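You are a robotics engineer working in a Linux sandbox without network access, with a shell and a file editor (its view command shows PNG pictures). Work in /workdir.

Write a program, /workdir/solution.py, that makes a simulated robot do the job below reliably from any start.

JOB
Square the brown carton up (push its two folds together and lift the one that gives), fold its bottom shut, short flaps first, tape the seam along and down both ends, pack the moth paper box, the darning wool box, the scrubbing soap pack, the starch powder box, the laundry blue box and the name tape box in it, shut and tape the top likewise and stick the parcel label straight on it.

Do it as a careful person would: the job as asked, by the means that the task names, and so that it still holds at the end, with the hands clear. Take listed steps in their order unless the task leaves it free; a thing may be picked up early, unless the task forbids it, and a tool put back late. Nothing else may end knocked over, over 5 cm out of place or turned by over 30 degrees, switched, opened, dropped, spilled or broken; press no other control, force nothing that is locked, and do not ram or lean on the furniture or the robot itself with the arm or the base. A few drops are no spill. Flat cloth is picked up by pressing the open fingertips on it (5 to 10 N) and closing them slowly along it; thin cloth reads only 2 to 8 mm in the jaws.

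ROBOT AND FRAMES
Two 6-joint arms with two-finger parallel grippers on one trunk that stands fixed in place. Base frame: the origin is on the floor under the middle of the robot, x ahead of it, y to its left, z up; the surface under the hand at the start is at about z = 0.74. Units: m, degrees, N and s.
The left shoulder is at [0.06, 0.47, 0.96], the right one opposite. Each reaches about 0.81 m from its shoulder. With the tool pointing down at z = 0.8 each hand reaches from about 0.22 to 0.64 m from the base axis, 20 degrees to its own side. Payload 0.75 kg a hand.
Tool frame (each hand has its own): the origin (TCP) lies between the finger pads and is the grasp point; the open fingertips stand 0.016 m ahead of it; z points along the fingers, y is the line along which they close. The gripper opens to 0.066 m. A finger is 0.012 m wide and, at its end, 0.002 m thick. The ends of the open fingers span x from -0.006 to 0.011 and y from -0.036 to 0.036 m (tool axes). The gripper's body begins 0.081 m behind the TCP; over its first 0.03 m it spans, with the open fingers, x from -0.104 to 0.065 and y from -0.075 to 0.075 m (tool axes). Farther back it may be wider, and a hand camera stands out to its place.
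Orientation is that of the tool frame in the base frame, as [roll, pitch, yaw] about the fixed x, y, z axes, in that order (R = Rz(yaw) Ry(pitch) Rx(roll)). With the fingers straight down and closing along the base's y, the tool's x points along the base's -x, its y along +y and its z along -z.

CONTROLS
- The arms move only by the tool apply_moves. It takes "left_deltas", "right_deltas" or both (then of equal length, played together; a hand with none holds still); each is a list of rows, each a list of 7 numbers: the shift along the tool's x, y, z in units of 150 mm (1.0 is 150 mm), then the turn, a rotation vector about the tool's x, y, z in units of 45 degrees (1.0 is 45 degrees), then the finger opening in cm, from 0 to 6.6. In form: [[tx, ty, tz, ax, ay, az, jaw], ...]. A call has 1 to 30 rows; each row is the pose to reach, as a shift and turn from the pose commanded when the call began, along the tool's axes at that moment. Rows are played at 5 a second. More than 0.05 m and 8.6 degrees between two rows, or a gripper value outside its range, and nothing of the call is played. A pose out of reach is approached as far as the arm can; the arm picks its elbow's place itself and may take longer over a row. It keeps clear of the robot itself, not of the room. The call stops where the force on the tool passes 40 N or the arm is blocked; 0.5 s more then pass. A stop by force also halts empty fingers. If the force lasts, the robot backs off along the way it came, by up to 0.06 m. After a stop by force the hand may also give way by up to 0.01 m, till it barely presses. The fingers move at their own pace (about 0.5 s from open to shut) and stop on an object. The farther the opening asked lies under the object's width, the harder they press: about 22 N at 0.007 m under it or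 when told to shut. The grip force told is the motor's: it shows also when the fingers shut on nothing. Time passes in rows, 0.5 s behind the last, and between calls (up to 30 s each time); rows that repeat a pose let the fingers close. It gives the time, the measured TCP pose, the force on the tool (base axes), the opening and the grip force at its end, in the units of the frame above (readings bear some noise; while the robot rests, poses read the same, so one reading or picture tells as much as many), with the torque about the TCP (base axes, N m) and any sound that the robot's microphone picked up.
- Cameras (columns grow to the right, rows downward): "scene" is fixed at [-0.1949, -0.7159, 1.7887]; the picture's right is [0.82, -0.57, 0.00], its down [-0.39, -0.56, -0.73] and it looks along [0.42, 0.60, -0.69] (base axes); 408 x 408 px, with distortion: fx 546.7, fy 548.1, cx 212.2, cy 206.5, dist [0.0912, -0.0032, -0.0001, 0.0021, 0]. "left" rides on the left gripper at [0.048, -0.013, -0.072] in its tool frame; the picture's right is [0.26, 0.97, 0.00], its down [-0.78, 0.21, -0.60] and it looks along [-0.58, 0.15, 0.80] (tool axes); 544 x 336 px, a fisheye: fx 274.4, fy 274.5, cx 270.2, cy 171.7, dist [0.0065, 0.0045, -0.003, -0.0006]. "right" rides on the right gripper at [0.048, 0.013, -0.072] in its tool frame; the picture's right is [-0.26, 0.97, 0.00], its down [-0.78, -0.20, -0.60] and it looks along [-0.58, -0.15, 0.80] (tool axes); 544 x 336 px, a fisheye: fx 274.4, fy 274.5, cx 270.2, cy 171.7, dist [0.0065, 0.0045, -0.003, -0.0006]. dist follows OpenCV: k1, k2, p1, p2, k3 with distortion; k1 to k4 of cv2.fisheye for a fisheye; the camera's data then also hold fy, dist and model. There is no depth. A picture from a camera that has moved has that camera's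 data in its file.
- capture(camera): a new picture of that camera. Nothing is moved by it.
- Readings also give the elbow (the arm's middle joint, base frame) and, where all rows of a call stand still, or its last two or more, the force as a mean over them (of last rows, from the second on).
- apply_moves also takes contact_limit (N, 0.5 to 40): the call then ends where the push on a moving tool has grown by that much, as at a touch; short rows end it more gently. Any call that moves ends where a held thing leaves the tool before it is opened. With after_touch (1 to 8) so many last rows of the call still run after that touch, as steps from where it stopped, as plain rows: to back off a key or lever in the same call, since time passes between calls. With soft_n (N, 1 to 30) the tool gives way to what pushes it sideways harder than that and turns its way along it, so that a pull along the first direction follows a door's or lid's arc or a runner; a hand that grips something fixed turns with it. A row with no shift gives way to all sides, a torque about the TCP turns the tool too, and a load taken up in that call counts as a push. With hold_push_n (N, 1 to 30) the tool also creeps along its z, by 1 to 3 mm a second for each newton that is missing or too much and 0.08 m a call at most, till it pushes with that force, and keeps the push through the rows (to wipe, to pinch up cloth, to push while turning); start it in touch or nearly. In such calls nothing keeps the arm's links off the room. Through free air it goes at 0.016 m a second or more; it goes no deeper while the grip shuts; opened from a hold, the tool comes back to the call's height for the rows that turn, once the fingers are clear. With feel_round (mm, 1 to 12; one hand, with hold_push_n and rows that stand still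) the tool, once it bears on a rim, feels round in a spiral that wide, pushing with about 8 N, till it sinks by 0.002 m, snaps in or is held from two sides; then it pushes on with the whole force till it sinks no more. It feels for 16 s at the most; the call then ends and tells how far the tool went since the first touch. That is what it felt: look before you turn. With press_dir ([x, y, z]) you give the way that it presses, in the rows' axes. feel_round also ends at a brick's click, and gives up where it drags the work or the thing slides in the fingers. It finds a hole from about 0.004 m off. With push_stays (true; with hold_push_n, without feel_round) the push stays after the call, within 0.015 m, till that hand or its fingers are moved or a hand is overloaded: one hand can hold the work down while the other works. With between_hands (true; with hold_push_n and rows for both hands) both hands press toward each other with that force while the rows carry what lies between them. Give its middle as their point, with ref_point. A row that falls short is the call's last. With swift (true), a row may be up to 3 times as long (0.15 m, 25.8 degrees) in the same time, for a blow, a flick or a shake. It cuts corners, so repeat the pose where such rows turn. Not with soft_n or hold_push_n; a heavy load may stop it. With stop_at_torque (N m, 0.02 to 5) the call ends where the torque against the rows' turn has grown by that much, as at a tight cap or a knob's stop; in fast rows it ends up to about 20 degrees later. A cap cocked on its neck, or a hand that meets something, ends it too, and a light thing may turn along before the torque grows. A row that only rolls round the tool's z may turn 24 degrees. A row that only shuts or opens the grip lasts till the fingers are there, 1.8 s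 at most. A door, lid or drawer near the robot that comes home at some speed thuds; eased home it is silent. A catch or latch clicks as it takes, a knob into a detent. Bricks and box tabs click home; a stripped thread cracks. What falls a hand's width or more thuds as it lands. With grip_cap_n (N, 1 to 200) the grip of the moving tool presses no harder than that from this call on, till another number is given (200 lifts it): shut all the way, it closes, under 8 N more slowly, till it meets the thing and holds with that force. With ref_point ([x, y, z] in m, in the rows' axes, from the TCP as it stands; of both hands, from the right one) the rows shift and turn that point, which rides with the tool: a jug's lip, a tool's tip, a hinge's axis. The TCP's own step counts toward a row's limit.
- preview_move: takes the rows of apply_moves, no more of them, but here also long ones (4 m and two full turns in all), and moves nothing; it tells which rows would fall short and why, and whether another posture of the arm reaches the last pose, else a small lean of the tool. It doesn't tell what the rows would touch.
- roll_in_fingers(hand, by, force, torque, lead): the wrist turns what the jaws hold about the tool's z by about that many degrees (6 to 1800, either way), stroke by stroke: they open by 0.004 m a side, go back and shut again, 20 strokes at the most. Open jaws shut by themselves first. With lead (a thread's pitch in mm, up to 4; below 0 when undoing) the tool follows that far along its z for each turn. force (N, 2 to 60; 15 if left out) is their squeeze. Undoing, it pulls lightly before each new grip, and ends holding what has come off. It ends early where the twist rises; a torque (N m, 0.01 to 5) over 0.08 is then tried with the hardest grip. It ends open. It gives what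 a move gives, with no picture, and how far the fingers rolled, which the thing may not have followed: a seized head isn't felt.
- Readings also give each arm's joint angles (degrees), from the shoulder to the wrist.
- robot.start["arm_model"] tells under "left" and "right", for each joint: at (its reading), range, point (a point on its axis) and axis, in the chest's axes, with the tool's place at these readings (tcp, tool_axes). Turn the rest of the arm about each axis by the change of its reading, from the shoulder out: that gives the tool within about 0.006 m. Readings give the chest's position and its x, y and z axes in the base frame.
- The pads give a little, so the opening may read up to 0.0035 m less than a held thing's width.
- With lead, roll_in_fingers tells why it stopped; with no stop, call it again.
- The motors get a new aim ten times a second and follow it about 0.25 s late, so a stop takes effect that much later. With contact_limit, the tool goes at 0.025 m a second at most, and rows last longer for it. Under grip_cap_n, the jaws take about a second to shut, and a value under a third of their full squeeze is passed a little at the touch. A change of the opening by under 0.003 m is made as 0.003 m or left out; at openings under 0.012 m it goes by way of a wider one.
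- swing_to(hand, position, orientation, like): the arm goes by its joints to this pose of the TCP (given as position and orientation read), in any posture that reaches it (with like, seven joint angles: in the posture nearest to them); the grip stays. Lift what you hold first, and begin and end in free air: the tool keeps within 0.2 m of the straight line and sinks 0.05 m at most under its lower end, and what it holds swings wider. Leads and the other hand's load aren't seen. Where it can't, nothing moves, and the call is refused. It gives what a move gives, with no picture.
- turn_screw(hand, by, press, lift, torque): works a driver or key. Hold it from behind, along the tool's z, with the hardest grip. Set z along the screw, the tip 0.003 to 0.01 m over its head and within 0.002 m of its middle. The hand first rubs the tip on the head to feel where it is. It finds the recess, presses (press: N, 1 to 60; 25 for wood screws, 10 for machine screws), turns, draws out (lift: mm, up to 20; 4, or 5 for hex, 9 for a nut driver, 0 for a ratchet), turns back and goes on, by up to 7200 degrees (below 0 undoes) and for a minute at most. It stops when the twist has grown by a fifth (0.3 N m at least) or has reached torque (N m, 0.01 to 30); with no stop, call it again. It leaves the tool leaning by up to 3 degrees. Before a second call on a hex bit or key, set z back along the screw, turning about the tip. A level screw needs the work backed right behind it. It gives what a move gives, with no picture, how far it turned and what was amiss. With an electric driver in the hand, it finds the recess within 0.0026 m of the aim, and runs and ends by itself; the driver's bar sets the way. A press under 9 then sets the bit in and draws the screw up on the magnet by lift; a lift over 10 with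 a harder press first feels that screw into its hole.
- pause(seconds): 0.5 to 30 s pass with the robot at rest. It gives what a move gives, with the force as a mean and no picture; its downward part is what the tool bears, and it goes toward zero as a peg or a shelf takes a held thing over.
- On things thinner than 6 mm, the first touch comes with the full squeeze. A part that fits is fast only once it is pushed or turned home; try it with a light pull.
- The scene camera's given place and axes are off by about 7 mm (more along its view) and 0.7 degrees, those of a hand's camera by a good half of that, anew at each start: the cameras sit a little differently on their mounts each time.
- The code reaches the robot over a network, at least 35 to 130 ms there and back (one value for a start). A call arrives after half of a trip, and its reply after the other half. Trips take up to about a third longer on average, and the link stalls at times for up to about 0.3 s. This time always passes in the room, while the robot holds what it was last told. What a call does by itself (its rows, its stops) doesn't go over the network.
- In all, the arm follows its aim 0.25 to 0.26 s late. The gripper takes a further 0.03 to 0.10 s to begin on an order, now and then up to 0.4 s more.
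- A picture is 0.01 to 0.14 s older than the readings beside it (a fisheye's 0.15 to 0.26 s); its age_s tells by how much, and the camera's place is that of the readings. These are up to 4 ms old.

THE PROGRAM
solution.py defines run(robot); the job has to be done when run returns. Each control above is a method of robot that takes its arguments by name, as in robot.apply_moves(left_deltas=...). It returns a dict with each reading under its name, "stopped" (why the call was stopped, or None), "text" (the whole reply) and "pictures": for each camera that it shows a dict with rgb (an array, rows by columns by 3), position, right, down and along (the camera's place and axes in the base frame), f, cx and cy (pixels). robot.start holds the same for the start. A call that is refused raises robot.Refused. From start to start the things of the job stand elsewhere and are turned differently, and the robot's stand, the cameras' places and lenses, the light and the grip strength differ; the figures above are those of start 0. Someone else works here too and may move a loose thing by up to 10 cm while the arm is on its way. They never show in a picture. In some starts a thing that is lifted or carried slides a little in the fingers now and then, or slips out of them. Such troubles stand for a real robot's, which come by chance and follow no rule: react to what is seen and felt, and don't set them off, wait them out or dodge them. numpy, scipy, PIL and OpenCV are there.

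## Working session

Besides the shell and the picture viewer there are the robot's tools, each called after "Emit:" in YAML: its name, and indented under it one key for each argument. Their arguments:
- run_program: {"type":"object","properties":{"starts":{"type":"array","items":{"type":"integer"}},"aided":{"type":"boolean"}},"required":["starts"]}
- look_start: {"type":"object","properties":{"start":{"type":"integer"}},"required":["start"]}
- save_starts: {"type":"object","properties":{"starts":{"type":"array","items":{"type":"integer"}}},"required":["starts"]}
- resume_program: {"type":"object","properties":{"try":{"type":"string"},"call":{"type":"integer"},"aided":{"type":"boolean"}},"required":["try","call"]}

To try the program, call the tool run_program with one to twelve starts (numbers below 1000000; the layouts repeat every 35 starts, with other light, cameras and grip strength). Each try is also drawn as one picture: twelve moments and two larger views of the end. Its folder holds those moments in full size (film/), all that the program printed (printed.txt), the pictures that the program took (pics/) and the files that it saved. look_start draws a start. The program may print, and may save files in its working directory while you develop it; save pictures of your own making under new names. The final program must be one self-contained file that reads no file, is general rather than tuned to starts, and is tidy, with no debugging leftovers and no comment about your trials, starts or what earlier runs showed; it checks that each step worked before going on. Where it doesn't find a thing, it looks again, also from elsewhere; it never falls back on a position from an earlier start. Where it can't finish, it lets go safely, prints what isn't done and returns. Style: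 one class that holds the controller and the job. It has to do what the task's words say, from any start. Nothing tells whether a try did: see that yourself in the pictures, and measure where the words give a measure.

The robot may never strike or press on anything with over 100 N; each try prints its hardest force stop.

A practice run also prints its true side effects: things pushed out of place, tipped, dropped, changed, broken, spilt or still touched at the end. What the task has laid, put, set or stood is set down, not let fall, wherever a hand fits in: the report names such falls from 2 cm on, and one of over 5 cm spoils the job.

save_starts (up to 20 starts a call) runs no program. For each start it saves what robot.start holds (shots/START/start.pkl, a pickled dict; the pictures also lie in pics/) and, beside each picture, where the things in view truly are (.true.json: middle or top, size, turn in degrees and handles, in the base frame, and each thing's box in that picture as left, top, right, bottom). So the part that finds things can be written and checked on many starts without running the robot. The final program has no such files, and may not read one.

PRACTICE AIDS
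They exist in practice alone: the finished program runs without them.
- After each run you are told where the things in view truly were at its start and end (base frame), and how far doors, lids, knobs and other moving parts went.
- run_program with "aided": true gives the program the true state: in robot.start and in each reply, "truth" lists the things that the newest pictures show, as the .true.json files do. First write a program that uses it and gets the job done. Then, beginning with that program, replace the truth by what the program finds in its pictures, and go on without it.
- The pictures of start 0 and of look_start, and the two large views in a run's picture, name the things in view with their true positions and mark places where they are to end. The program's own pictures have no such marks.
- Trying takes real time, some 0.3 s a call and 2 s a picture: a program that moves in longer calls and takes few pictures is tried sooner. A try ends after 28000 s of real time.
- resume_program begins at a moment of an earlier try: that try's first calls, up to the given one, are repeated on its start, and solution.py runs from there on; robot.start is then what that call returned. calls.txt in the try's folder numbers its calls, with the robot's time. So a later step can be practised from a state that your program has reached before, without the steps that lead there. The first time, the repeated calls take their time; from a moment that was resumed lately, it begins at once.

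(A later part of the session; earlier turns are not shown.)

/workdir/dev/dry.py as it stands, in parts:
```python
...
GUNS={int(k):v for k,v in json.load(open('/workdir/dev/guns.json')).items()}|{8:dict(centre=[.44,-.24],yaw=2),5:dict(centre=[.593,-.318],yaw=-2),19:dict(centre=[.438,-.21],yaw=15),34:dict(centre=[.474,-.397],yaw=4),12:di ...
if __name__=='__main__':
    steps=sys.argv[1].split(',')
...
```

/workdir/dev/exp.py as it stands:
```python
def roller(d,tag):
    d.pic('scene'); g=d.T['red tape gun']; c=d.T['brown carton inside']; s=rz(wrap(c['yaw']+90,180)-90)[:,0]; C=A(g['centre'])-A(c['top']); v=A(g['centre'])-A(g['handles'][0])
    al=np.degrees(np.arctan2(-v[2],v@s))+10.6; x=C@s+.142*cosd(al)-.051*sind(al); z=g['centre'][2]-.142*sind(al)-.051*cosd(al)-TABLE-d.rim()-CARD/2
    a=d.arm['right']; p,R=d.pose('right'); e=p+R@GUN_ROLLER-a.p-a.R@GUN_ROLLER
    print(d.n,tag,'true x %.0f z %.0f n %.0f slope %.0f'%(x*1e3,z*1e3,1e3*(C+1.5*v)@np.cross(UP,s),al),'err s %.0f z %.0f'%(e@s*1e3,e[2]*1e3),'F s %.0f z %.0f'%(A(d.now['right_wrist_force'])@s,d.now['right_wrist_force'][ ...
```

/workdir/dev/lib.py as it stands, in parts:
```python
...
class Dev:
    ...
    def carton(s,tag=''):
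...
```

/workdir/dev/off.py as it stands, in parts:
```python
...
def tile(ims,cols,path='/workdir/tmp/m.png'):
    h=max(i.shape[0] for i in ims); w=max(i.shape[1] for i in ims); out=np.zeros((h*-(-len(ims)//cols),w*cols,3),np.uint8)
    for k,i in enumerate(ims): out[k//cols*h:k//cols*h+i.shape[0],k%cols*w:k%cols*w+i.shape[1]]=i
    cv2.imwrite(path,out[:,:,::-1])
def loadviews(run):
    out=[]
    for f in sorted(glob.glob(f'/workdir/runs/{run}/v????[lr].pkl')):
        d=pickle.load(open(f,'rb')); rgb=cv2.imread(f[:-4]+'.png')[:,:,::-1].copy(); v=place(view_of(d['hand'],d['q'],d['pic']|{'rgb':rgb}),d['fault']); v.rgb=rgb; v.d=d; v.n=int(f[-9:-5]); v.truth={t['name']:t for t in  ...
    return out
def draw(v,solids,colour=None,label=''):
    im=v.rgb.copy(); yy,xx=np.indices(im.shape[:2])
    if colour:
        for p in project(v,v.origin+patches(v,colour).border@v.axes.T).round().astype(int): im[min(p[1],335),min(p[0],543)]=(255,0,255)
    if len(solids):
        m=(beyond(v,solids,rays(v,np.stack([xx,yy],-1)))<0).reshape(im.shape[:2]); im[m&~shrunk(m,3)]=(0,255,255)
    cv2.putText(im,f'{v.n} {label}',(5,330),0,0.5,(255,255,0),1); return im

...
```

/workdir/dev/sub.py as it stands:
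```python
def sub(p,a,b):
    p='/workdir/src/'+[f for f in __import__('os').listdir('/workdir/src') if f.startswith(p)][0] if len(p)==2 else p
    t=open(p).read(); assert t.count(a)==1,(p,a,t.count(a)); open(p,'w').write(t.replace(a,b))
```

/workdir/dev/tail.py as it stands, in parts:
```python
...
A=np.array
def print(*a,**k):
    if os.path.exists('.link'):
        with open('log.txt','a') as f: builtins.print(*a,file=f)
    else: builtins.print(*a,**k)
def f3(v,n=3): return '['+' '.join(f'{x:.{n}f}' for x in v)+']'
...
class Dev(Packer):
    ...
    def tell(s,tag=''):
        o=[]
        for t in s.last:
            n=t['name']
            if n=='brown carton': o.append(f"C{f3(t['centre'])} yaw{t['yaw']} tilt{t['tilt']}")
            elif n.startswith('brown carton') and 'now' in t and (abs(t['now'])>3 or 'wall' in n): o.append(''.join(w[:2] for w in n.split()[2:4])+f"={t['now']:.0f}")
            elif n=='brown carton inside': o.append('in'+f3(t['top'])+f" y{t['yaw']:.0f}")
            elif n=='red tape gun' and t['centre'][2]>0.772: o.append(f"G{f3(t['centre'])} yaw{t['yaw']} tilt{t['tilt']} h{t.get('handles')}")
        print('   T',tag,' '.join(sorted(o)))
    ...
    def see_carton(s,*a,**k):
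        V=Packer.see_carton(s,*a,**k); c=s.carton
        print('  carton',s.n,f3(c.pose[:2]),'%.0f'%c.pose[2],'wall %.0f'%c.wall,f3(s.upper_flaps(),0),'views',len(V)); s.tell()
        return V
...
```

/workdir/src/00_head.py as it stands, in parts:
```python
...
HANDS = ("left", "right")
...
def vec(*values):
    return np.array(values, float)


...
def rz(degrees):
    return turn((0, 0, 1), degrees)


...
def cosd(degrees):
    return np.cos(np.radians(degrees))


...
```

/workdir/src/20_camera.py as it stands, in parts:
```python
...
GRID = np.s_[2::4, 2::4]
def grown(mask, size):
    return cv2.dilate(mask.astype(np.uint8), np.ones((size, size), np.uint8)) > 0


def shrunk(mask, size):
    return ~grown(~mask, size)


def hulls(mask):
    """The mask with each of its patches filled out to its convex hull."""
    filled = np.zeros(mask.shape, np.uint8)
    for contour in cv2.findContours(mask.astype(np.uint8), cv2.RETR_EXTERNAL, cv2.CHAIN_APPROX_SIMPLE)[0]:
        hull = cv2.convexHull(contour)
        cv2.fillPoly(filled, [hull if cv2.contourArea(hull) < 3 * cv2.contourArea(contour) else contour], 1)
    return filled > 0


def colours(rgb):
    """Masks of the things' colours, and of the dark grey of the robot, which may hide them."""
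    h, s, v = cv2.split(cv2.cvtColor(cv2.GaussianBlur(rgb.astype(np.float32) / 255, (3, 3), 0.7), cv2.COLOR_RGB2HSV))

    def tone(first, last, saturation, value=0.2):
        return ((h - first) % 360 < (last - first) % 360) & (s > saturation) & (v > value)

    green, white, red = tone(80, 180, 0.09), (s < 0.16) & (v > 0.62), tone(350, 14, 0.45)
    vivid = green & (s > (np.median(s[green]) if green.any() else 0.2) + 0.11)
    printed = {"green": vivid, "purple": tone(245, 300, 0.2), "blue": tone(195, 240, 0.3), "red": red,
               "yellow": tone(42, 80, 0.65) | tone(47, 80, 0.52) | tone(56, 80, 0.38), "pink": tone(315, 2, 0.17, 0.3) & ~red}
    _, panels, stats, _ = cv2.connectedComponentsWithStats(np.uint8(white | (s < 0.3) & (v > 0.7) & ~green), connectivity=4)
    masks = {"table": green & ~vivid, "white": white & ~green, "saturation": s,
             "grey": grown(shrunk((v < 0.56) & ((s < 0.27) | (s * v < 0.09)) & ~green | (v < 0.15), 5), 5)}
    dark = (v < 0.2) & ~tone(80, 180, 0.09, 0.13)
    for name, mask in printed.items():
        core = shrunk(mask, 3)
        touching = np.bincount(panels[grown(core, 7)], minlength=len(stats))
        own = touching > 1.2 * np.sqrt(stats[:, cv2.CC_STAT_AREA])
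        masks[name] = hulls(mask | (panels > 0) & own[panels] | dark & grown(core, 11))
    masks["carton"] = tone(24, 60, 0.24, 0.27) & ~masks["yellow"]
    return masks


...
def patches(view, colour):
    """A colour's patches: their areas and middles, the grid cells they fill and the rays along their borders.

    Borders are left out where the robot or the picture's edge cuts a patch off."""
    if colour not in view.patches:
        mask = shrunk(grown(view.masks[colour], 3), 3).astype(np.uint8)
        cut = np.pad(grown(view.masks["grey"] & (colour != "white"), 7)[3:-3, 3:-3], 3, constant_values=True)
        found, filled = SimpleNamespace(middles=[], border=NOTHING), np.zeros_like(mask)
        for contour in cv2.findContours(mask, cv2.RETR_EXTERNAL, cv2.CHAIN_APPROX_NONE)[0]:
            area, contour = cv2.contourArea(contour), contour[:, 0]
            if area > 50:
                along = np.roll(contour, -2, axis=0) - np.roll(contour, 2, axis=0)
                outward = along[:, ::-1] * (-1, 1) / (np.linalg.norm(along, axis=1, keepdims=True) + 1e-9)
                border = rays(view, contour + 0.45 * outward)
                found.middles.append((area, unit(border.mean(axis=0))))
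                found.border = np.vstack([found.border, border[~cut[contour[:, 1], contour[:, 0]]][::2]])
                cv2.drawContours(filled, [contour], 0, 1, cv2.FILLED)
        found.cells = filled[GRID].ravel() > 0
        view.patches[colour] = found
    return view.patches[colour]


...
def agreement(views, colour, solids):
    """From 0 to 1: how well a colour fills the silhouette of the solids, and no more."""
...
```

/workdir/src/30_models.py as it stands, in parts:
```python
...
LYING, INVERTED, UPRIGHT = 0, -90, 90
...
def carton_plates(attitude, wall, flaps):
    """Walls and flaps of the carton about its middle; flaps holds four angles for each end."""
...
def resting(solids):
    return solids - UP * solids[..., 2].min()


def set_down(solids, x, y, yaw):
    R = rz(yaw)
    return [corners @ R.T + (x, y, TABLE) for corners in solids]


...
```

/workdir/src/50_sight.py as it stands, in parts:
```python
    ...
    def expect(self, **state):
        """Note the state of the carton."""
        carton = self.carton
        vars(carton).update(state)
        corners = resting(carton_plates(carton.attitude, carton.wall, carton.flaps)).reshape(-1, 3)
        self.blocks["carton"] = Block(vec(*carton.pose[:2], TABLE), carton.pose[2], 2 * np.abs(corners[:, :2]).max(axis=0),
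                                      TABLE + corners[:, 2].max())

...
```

```bash
cd /workdir; cat dev/off.py; ls runs/074_start5/v01[6-9]*.png
```

```text
"""offline access to the program's pieces"""
import glob,json,pickle,sys
exec(''.join(open(f).read() for f in sorted(glob.glob('/workdir/src/*.py'))+['/workdir/dev/tail.py','/workdir/dev/exp.py']))
def start(n): return pickle.load(open(f'/workdir/shots/{n}/start.pkl','rb'))
def things(n):
    T={}
    for c in ('scene','left','right'):
        for t in json.load(open(f'/workdir/shots/{n}/pics/000_{c}.true.json'))['things']: T[t['name']]=t
    return T
def tile(ims,cols,path='/workdir/tmp/m.png'):
    h=max(i.shape[0] for i in ims); w=max(i.shape[1] for i in ims); out=np.zeros((h*-(-len(ims)//cols),w*cols,3),np.uint8)
    for k,i in enumerate(ims): out[k//cols*h:k//cols*h+i.shape[0],k%cols*w:k%cols*w+i.shape[1]]=i
    cv2.imwrite(path,out[:,:,::-1])
def loadviews(run):
    out=[]
    for f in sorted(glob.glob(f'/workdir/runs/{run}/v????[lr].pkl')):
        d=pickle.load(open(f,'rb')); rgb=cv2.imread(f[:-4]+'.png')[:,:,::-1].copy(); v=place(view_of(d['hand'],d['q'],d['pic']|{'rgb':rgb}),d['fault']); v.rgb=rgb; v.d=d; v.n=int(f[-9:-5]); v.truth={t['name']:t for t in d['truth']}; out.append(v)
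    return out
def draw(v,solids,colour=None,label=''):
    im=v.rgb.copy(); yy,xx=np.indices(im.shape[:2])
    if colour:
        for p in project(v,v.origin+patches(v,colour).border@v.axes.T).round().astype(int): im[min(p[1],335),min(p[0],543)]=(255,0,255)
    if len(solids):
        m=(beyond(v,solids,rays(v,np.stack([xx,yy],-1)))<0).reshape(im.shape[:2]); im[m&~shrunk(m,3)]=(0,255,255)
    cv2.putText(im,f'{v.n} {label}',(5,330),0,0.5,(255,255,0),1); return im

def topview(V,res=0.003,z=TABLE):
    X,Y=np.meshgrid(np.arange(0.98,0.1,-res),np.arange(0.85,-0.85,-res),indexing='ij'); P=np.stack([X,Y,np.full_like(X,z)],-1); st=[]
    for v in V:
        px=project(v,P).astype(np.float32); im=cv2.remap(v.rgb,px[...,0],px[...,1],cv2.INTER_LINEAR).astype(np.float32); im[~shows(v,'table',P)[1]]=np.nan; st.append(im)
    import warnings; warnings.simplefilter('ignore'); return np.nan_to_num(np.nanmedian(st,0)).astype(np.uint8)
runs/074_start5/v0164l.png
runs/074_start5/v0167r.png
runs/074_start5/v0177l.png
runs/074_start5/v0179r.png
runs/074_start5/v0181l.png
runs/074_start5/v0183r.png
runs/074_start5/v0197l.png
runs/074_start5/v0199r.png
```

```bash
cd /workdir; cat > tmp/sc.py <<'E'
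exec(open('/workdir/dev/off.py').read())
V={v.n:v for v in loadviews('074_start5')}
def shape(x,att,fl):
    f=np.zeros((2,4)); f[0]=fl; return set_down(resting(carton_plates(att,x[3],f)),*x[:3])
ims=[]
for n in (164,167): ims.append(draw(V[n],shape((.378,.013,-84,87),INVERTED,(10,3,-7,0)),'carton','fit'))
for n in (164,167): ims.append(draw(V[n],shape((.387,.013,-87,89),INVERTED,(0,0,0,0)),'carton','truth'))
for n in (197,199): ims.append(draw(V[n],shape((.386,.013,-90,92),INVERTED,(0,44,0,70)),'carton','truth'))
tile(ims,2)
E
python3 tmp/sc.py
```

```text
(no output)
```

View /workdir/tmp/m.png

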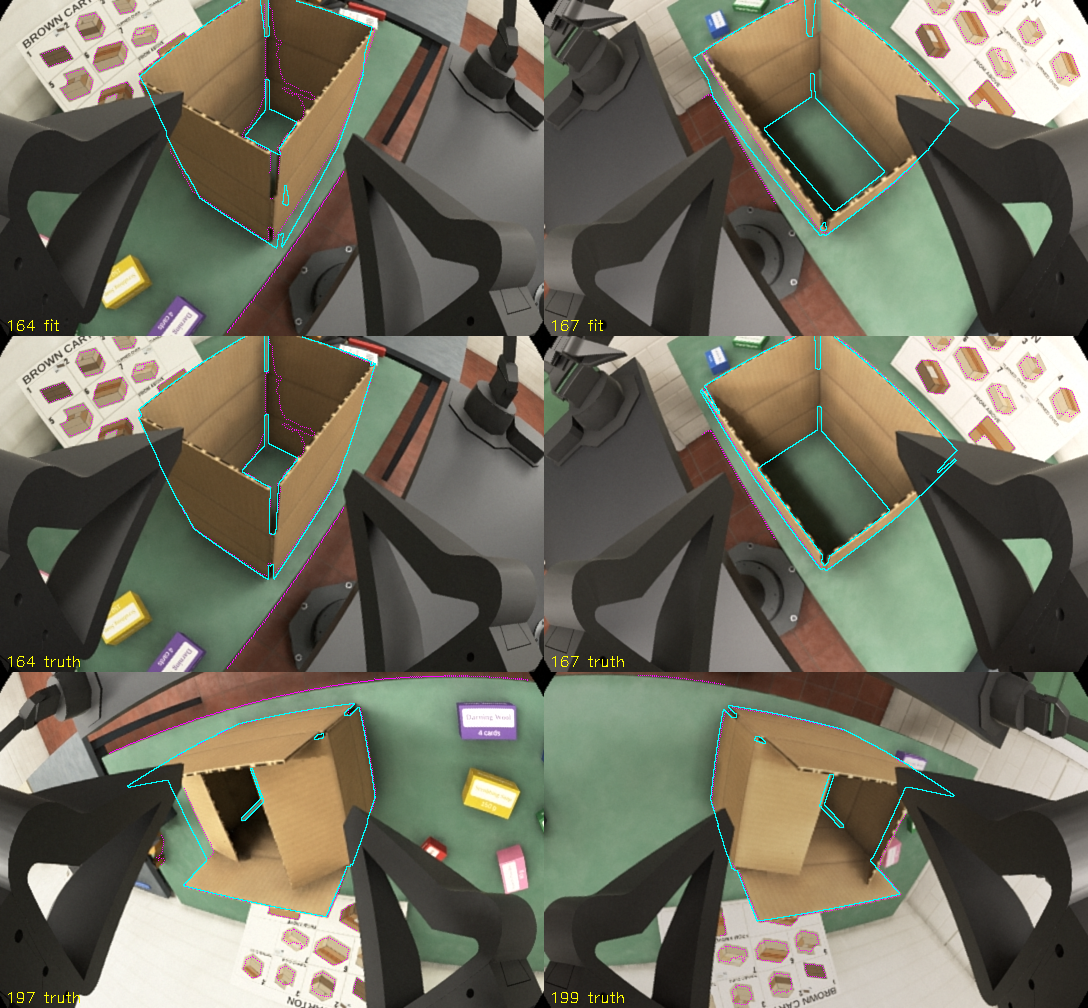

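```bash
cd /workdir; cat > dev/bench.py <<'E'
"""see_carton offline on saved view pairs, from disturbed starts"""
exec(open('/workdir/dev/off.py').read())
import time
def cases(run):
    V=loadviews(run); out=[]
    for a,b in zip(V,V[1:]):
        T=a.truth|b.truth; i=T.get('brown carton inside'); W=[180-t['now'] if 'back' in n else t['now'] for n,t in T.items() if n.endswith('wall')]
        if not(a.hand=='left' and b.hand=='right' and b.n-a.n<6 and a.d['fault'].any() and i and W and 'brown carton inside' in a.truth|b.truth): continue
        z=i['top'][2]; att=INVERTED if abs(z-.921)<.004 else LYING if abs(z-.828)<.003 else UPRIGHT if z<.755 else None
        if att is None: continue
        R=rz(i['yaw']); c=A(i['top'])+.085*cosd(W[0])*R[:,0]+(.045*R[:,1] if att==LYING else 0); f=np.zeros((2,4))
        for n,t in T.items():
            if n.endswith('flap'): w=n.split(); f[int(w[3]=='top'),['front','right','back','left'].index(w[2])]=t['now']
        out.append((run[:3],b.n,[a,b],att,vec(*c[:2],i['yaw']),W[0],f))
    return out
class B(Packer):
    def __init__(s): s.blocks={}; s.carton=SimpleNamespace()
    def look(s,hand,*a,**k): return s.V[HANDS.index(hand)]
if __name__=='__main__':
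    rng=np.random.default_rng(0); E=[]
    for c in sum((cases(r) for r in sys.argv[1:]),[]):
        run,n,V,att,pose,wall,f=c; res=[]; t=time.time()
        for k in range(4):
            b=B(); b.V=V; g=f+rng.normal(0,6,(2,4))*(np.abs(f)>5)*(f<75)
            b.expect(pose=pose+rng.normal(0,1,3)*(.008,.008,3),attitude=att,wall=wall+rng.normal(0,2),flaps=g)
            try: b.see_carton(); e=b.carton.pose-pose; res.append([e[0]*1e3,e[1]*1e3,e[2],b.carton.wall-wall,np.abs(b.carton.flaps-f).max()])
            except Failed: res.append([99]*5)
        res=A(res); E.append(res); print(run,n,att,'w%.0f'%wall,f3(f[int(att==UPRIGHT)],0),'med',f3(np.median(res,0),0),'spread',f3(np.ptp(res,axis=0),0),'%.1fs'%((time.time()-t)/4))
E
python3 dev/bench.py 063_start5 074_start5 073_start5
```

```text
063 103 0 w2 [0 0 0 0] med [1 -3 -0 -0 0] spread [0 0 0 0 0] 0.1s
063 135 0 w92 [1 -0 0 -0] med [2 -3 0 -0 0] spread [0 0 0 0 0] 0.1s
063 153 -90 w91 [1 -0 0 -0] med [99 99 99 99 99] spread [0 0 0 0 0] 4.0s
063 157 -90 w91 [1 -0 0 -0] med [4 -6 1 -2 3] spread [0 0 0 0 0] 1.3s
063 169 -90 w91 [1 88 0 87] med [-0 -3 -0 -1 1] spread [0 0 0 0 0] 0.1s
063 182 -90 w90 [53 88 53 88] med [1 -1 -0 -1 2] spread [0 0 0 0 0] 0.2s
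063 218 -90 w90 [90 91 90 90] med [-1 -3 -0 -0 0] spread [0 0 0 0 0] 0.1s
063 236 -90 w90 [90 90 90 90] med [1 -3 -0 -0 0] spread [0 0 0 0 0] 0.1s
074 104 0 w2 [0 0 0 0] med [1 -4 -0 -0 0] spread [0 0 0 0 0] 0.1s
074 130 0 w18 [0 0 0 0] med [0 -3 0 1 0] spread [0 0 0 0 0] 0.1s
074 149 0 w92 [0 0 0 0] med [0 -3 0 0 0] spread [0 0 0 0 0] 0.1s
074 167 -90 w89 [0 0 0 0] med [-5 -4 3 -3 9] spread [3 1 1 1 3] 1.5s
074 179 -90 w91 [-0 70 -2 44] med [99 99 99 99 99] spread [0 0 0 0 0] 4.1s
074 183 -90 w91 [-0 70 -2 44] med [44 47 49 50 58] spread [109 104 99 98 89] 2.6s
074 199 -90 w92 [-0 70 -2 44] med [-9 -4 0 -0 9] spread [0 0 0 0 0] 0.4s
073 104 0 w2 [0 0 0 0] med [1 -4 -0 -0 0] spread [0 1 0 3 0] 0.1s
073 130 0 w15 [0 0 0 0] med [1 -3 0 1 0] spread [0 0 0 0 0] 0.1s
```

```bash
cd /workdir; python3 - <<'E'
exec(open('dev/sub.py').read())
sub('20','''    masks["carton"] = tone(24, 60, 0.24, 0.27) & ~masks["yellow"]
''','''    masks["carton"] = opened(tone(24, 60, 0.24, 0.22) & ~masks["yellow"], 4)
    masks["grey"] |= grown(shrunk(tone(20, 75, 0.2, 0) & (v <= 0.24), 3), 3)
''')
sub('20','''def hulls(''','''def opened(mask, size):
    """The mask without its thin parts."""
    return mask & grown(shrunk(mask, size + 1), size + 3)


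def hulls(''')
sub('20','''        for contour in cv2.findContours(mask, cv2.RETR_EXTERNAL, cv2.CHAIN_APPROX_NONE)[0]:
            area, contour = cv2.contourArea(contour), contour[:, 0]
            if area > 50:''','''        hollow = colour == "carton"
        for contour in cv2.findContours(mask, cv2.RETR_LIST if hollow else cv2.RETR_EXTERNAL, cv2.CHAIN_APPROX_NONE)[0]:
            area, contour = cv2.contourArea(contour), contour[:, 0]
            if area > (600 if hollow else 50):''')
sub('20','found.cells = filled[GRID].ravel() > 0','found.cells = (filled & mask if hollow else filled)[GRID].ravel() > 0')
sub('dev/bench.py','''            except Failed''','''            except Failed''')
sub('dev/bench.py',"""np.abs(b.carton.flaps-f).max()])""","""np.abs(b.carton.flaps-f).max(),100*agreement(V,'carton',set_down(resting(carton_plates(att,b.carton.wall,b.carton.flaps)),*b.carton.pose))])""")
sub('dev/bench.py','[99]*5','[99]*6')
E
python3 dev/bench.py 063_start5 074_start5 073_start5
```

```text
063 103 0 w2 [0 0 0 0] med [1 -3 -0 -0 0 99] spread [0 0 0 0 0 0] 0.1s
063 135 0 w92 [1 -0 0 -0] med [2 -3 0 -0 0 97] spread [0 0 0 0 0 0] 0.1s
063 153 -90 w91 [1 -0 0 -0] med [3 -4 -1 0 2 94] spread [0 0 0 0 0 0] 0.2s
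063 157 -90 w91 [1 -0 0 -0] med [4 -4 -0 -1 3 93] spread [0 0 0 0 0 0] 0.3s
063 169 -90 w91 [1 88 0 87] med [0 -3 0 -1 1 96] spread [0 0 0 0 0 0] 0.2s
063 182 -90 w90 [53 88 53 88] med [1 -1 -0 -0 1 94] spread [0 2 0 2 0 0] 0.2s
063 218 -90 w90 [90 91 90 90] med [0 -3 1 -1 0 93] spread [0 0 0 0 0 0] 0.1s
063 236 -90 w90 [90 90 90 90] med [1 -3 -0 -0 0 89] spread [0 0 0 0 0 0] 0.1s
074 104 0 w2 [0 0 0 0] med [1 -4 -0 -0 0 99] spread [0 0 0 0 0 0] 0.1s
074 130 0 w18 [0 0 0 0] med [0 -3 0 1 0 99] spread [0 0 0 0 0 0] 0.1s
074 149 0 w92 [0 0 0 0] med [0 -3 0 0 0 98] spread [0 0 0 0 0 0] 0.1s
074 167 -90 w89 [0 0 0 0] med [4 -4 -0 -0 2 94] spread [0 0 0 0 0 0] 0.2s
074 179 -90 w91 [-0 70 -2 44] med [14 -1 -3 3 16 71] spread [86 100 102 96 83 29] 2.0s
074 183 -90 w91 [-0 70 -2 44] med [3 -3 -0 0 9 90] spread [0 0 0 0 8 5] 0.2s
074 199 -90 w92 [-0 70 -2 44] med [3 -4 -0 0 5 94] spread [0 0 0 0 7 5] 0.2s
073 104 0 w2 [0 0 0 0] med [1 -4 -0 -0 0 99] spread [0 1 0 3 0 1] 0.1s
073 130 0 w15 [0 0 0 0] med [1 -3 0 0 0 99] spread [0 0 0 0 0 0] 0.1s
```

```bash
cd /workdir; wc -l src/*.py dev/*.py dev/*.sh; ls
```

```text
   112 src/00_head.py
   163 src/10_arm.py
   205 src/20_camera.py
    91 src/30_models.py
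   114 src/35_poses.py
   230 src/40_control.py
   152 src/50_sight.py
   225 src/60_job.py
   199 src/62_square.py
   124 src/64_seal.py
   172 src/66_pack.py
     4 src/90_run.py
    28 dev/bench.py
    11 dev/data.py
    74 dev/dry.py
     5 dev/exp.py
   251 dev/exp_old.py
    23 dev/lay.py
   243 dev/lib.py
    18 dev/mont.py
    31 dev/off.py
    18 dev/plan.py
     3 dev/sub.py
   116 dev/tail.py
    23 dev/truepose.py
     3 dev/last.sh
     3 dev/logs.sh
     3 dev/mk.sh
  2644 total
dev
pics
runs
shots
solution.py
src
start0
tmp
```

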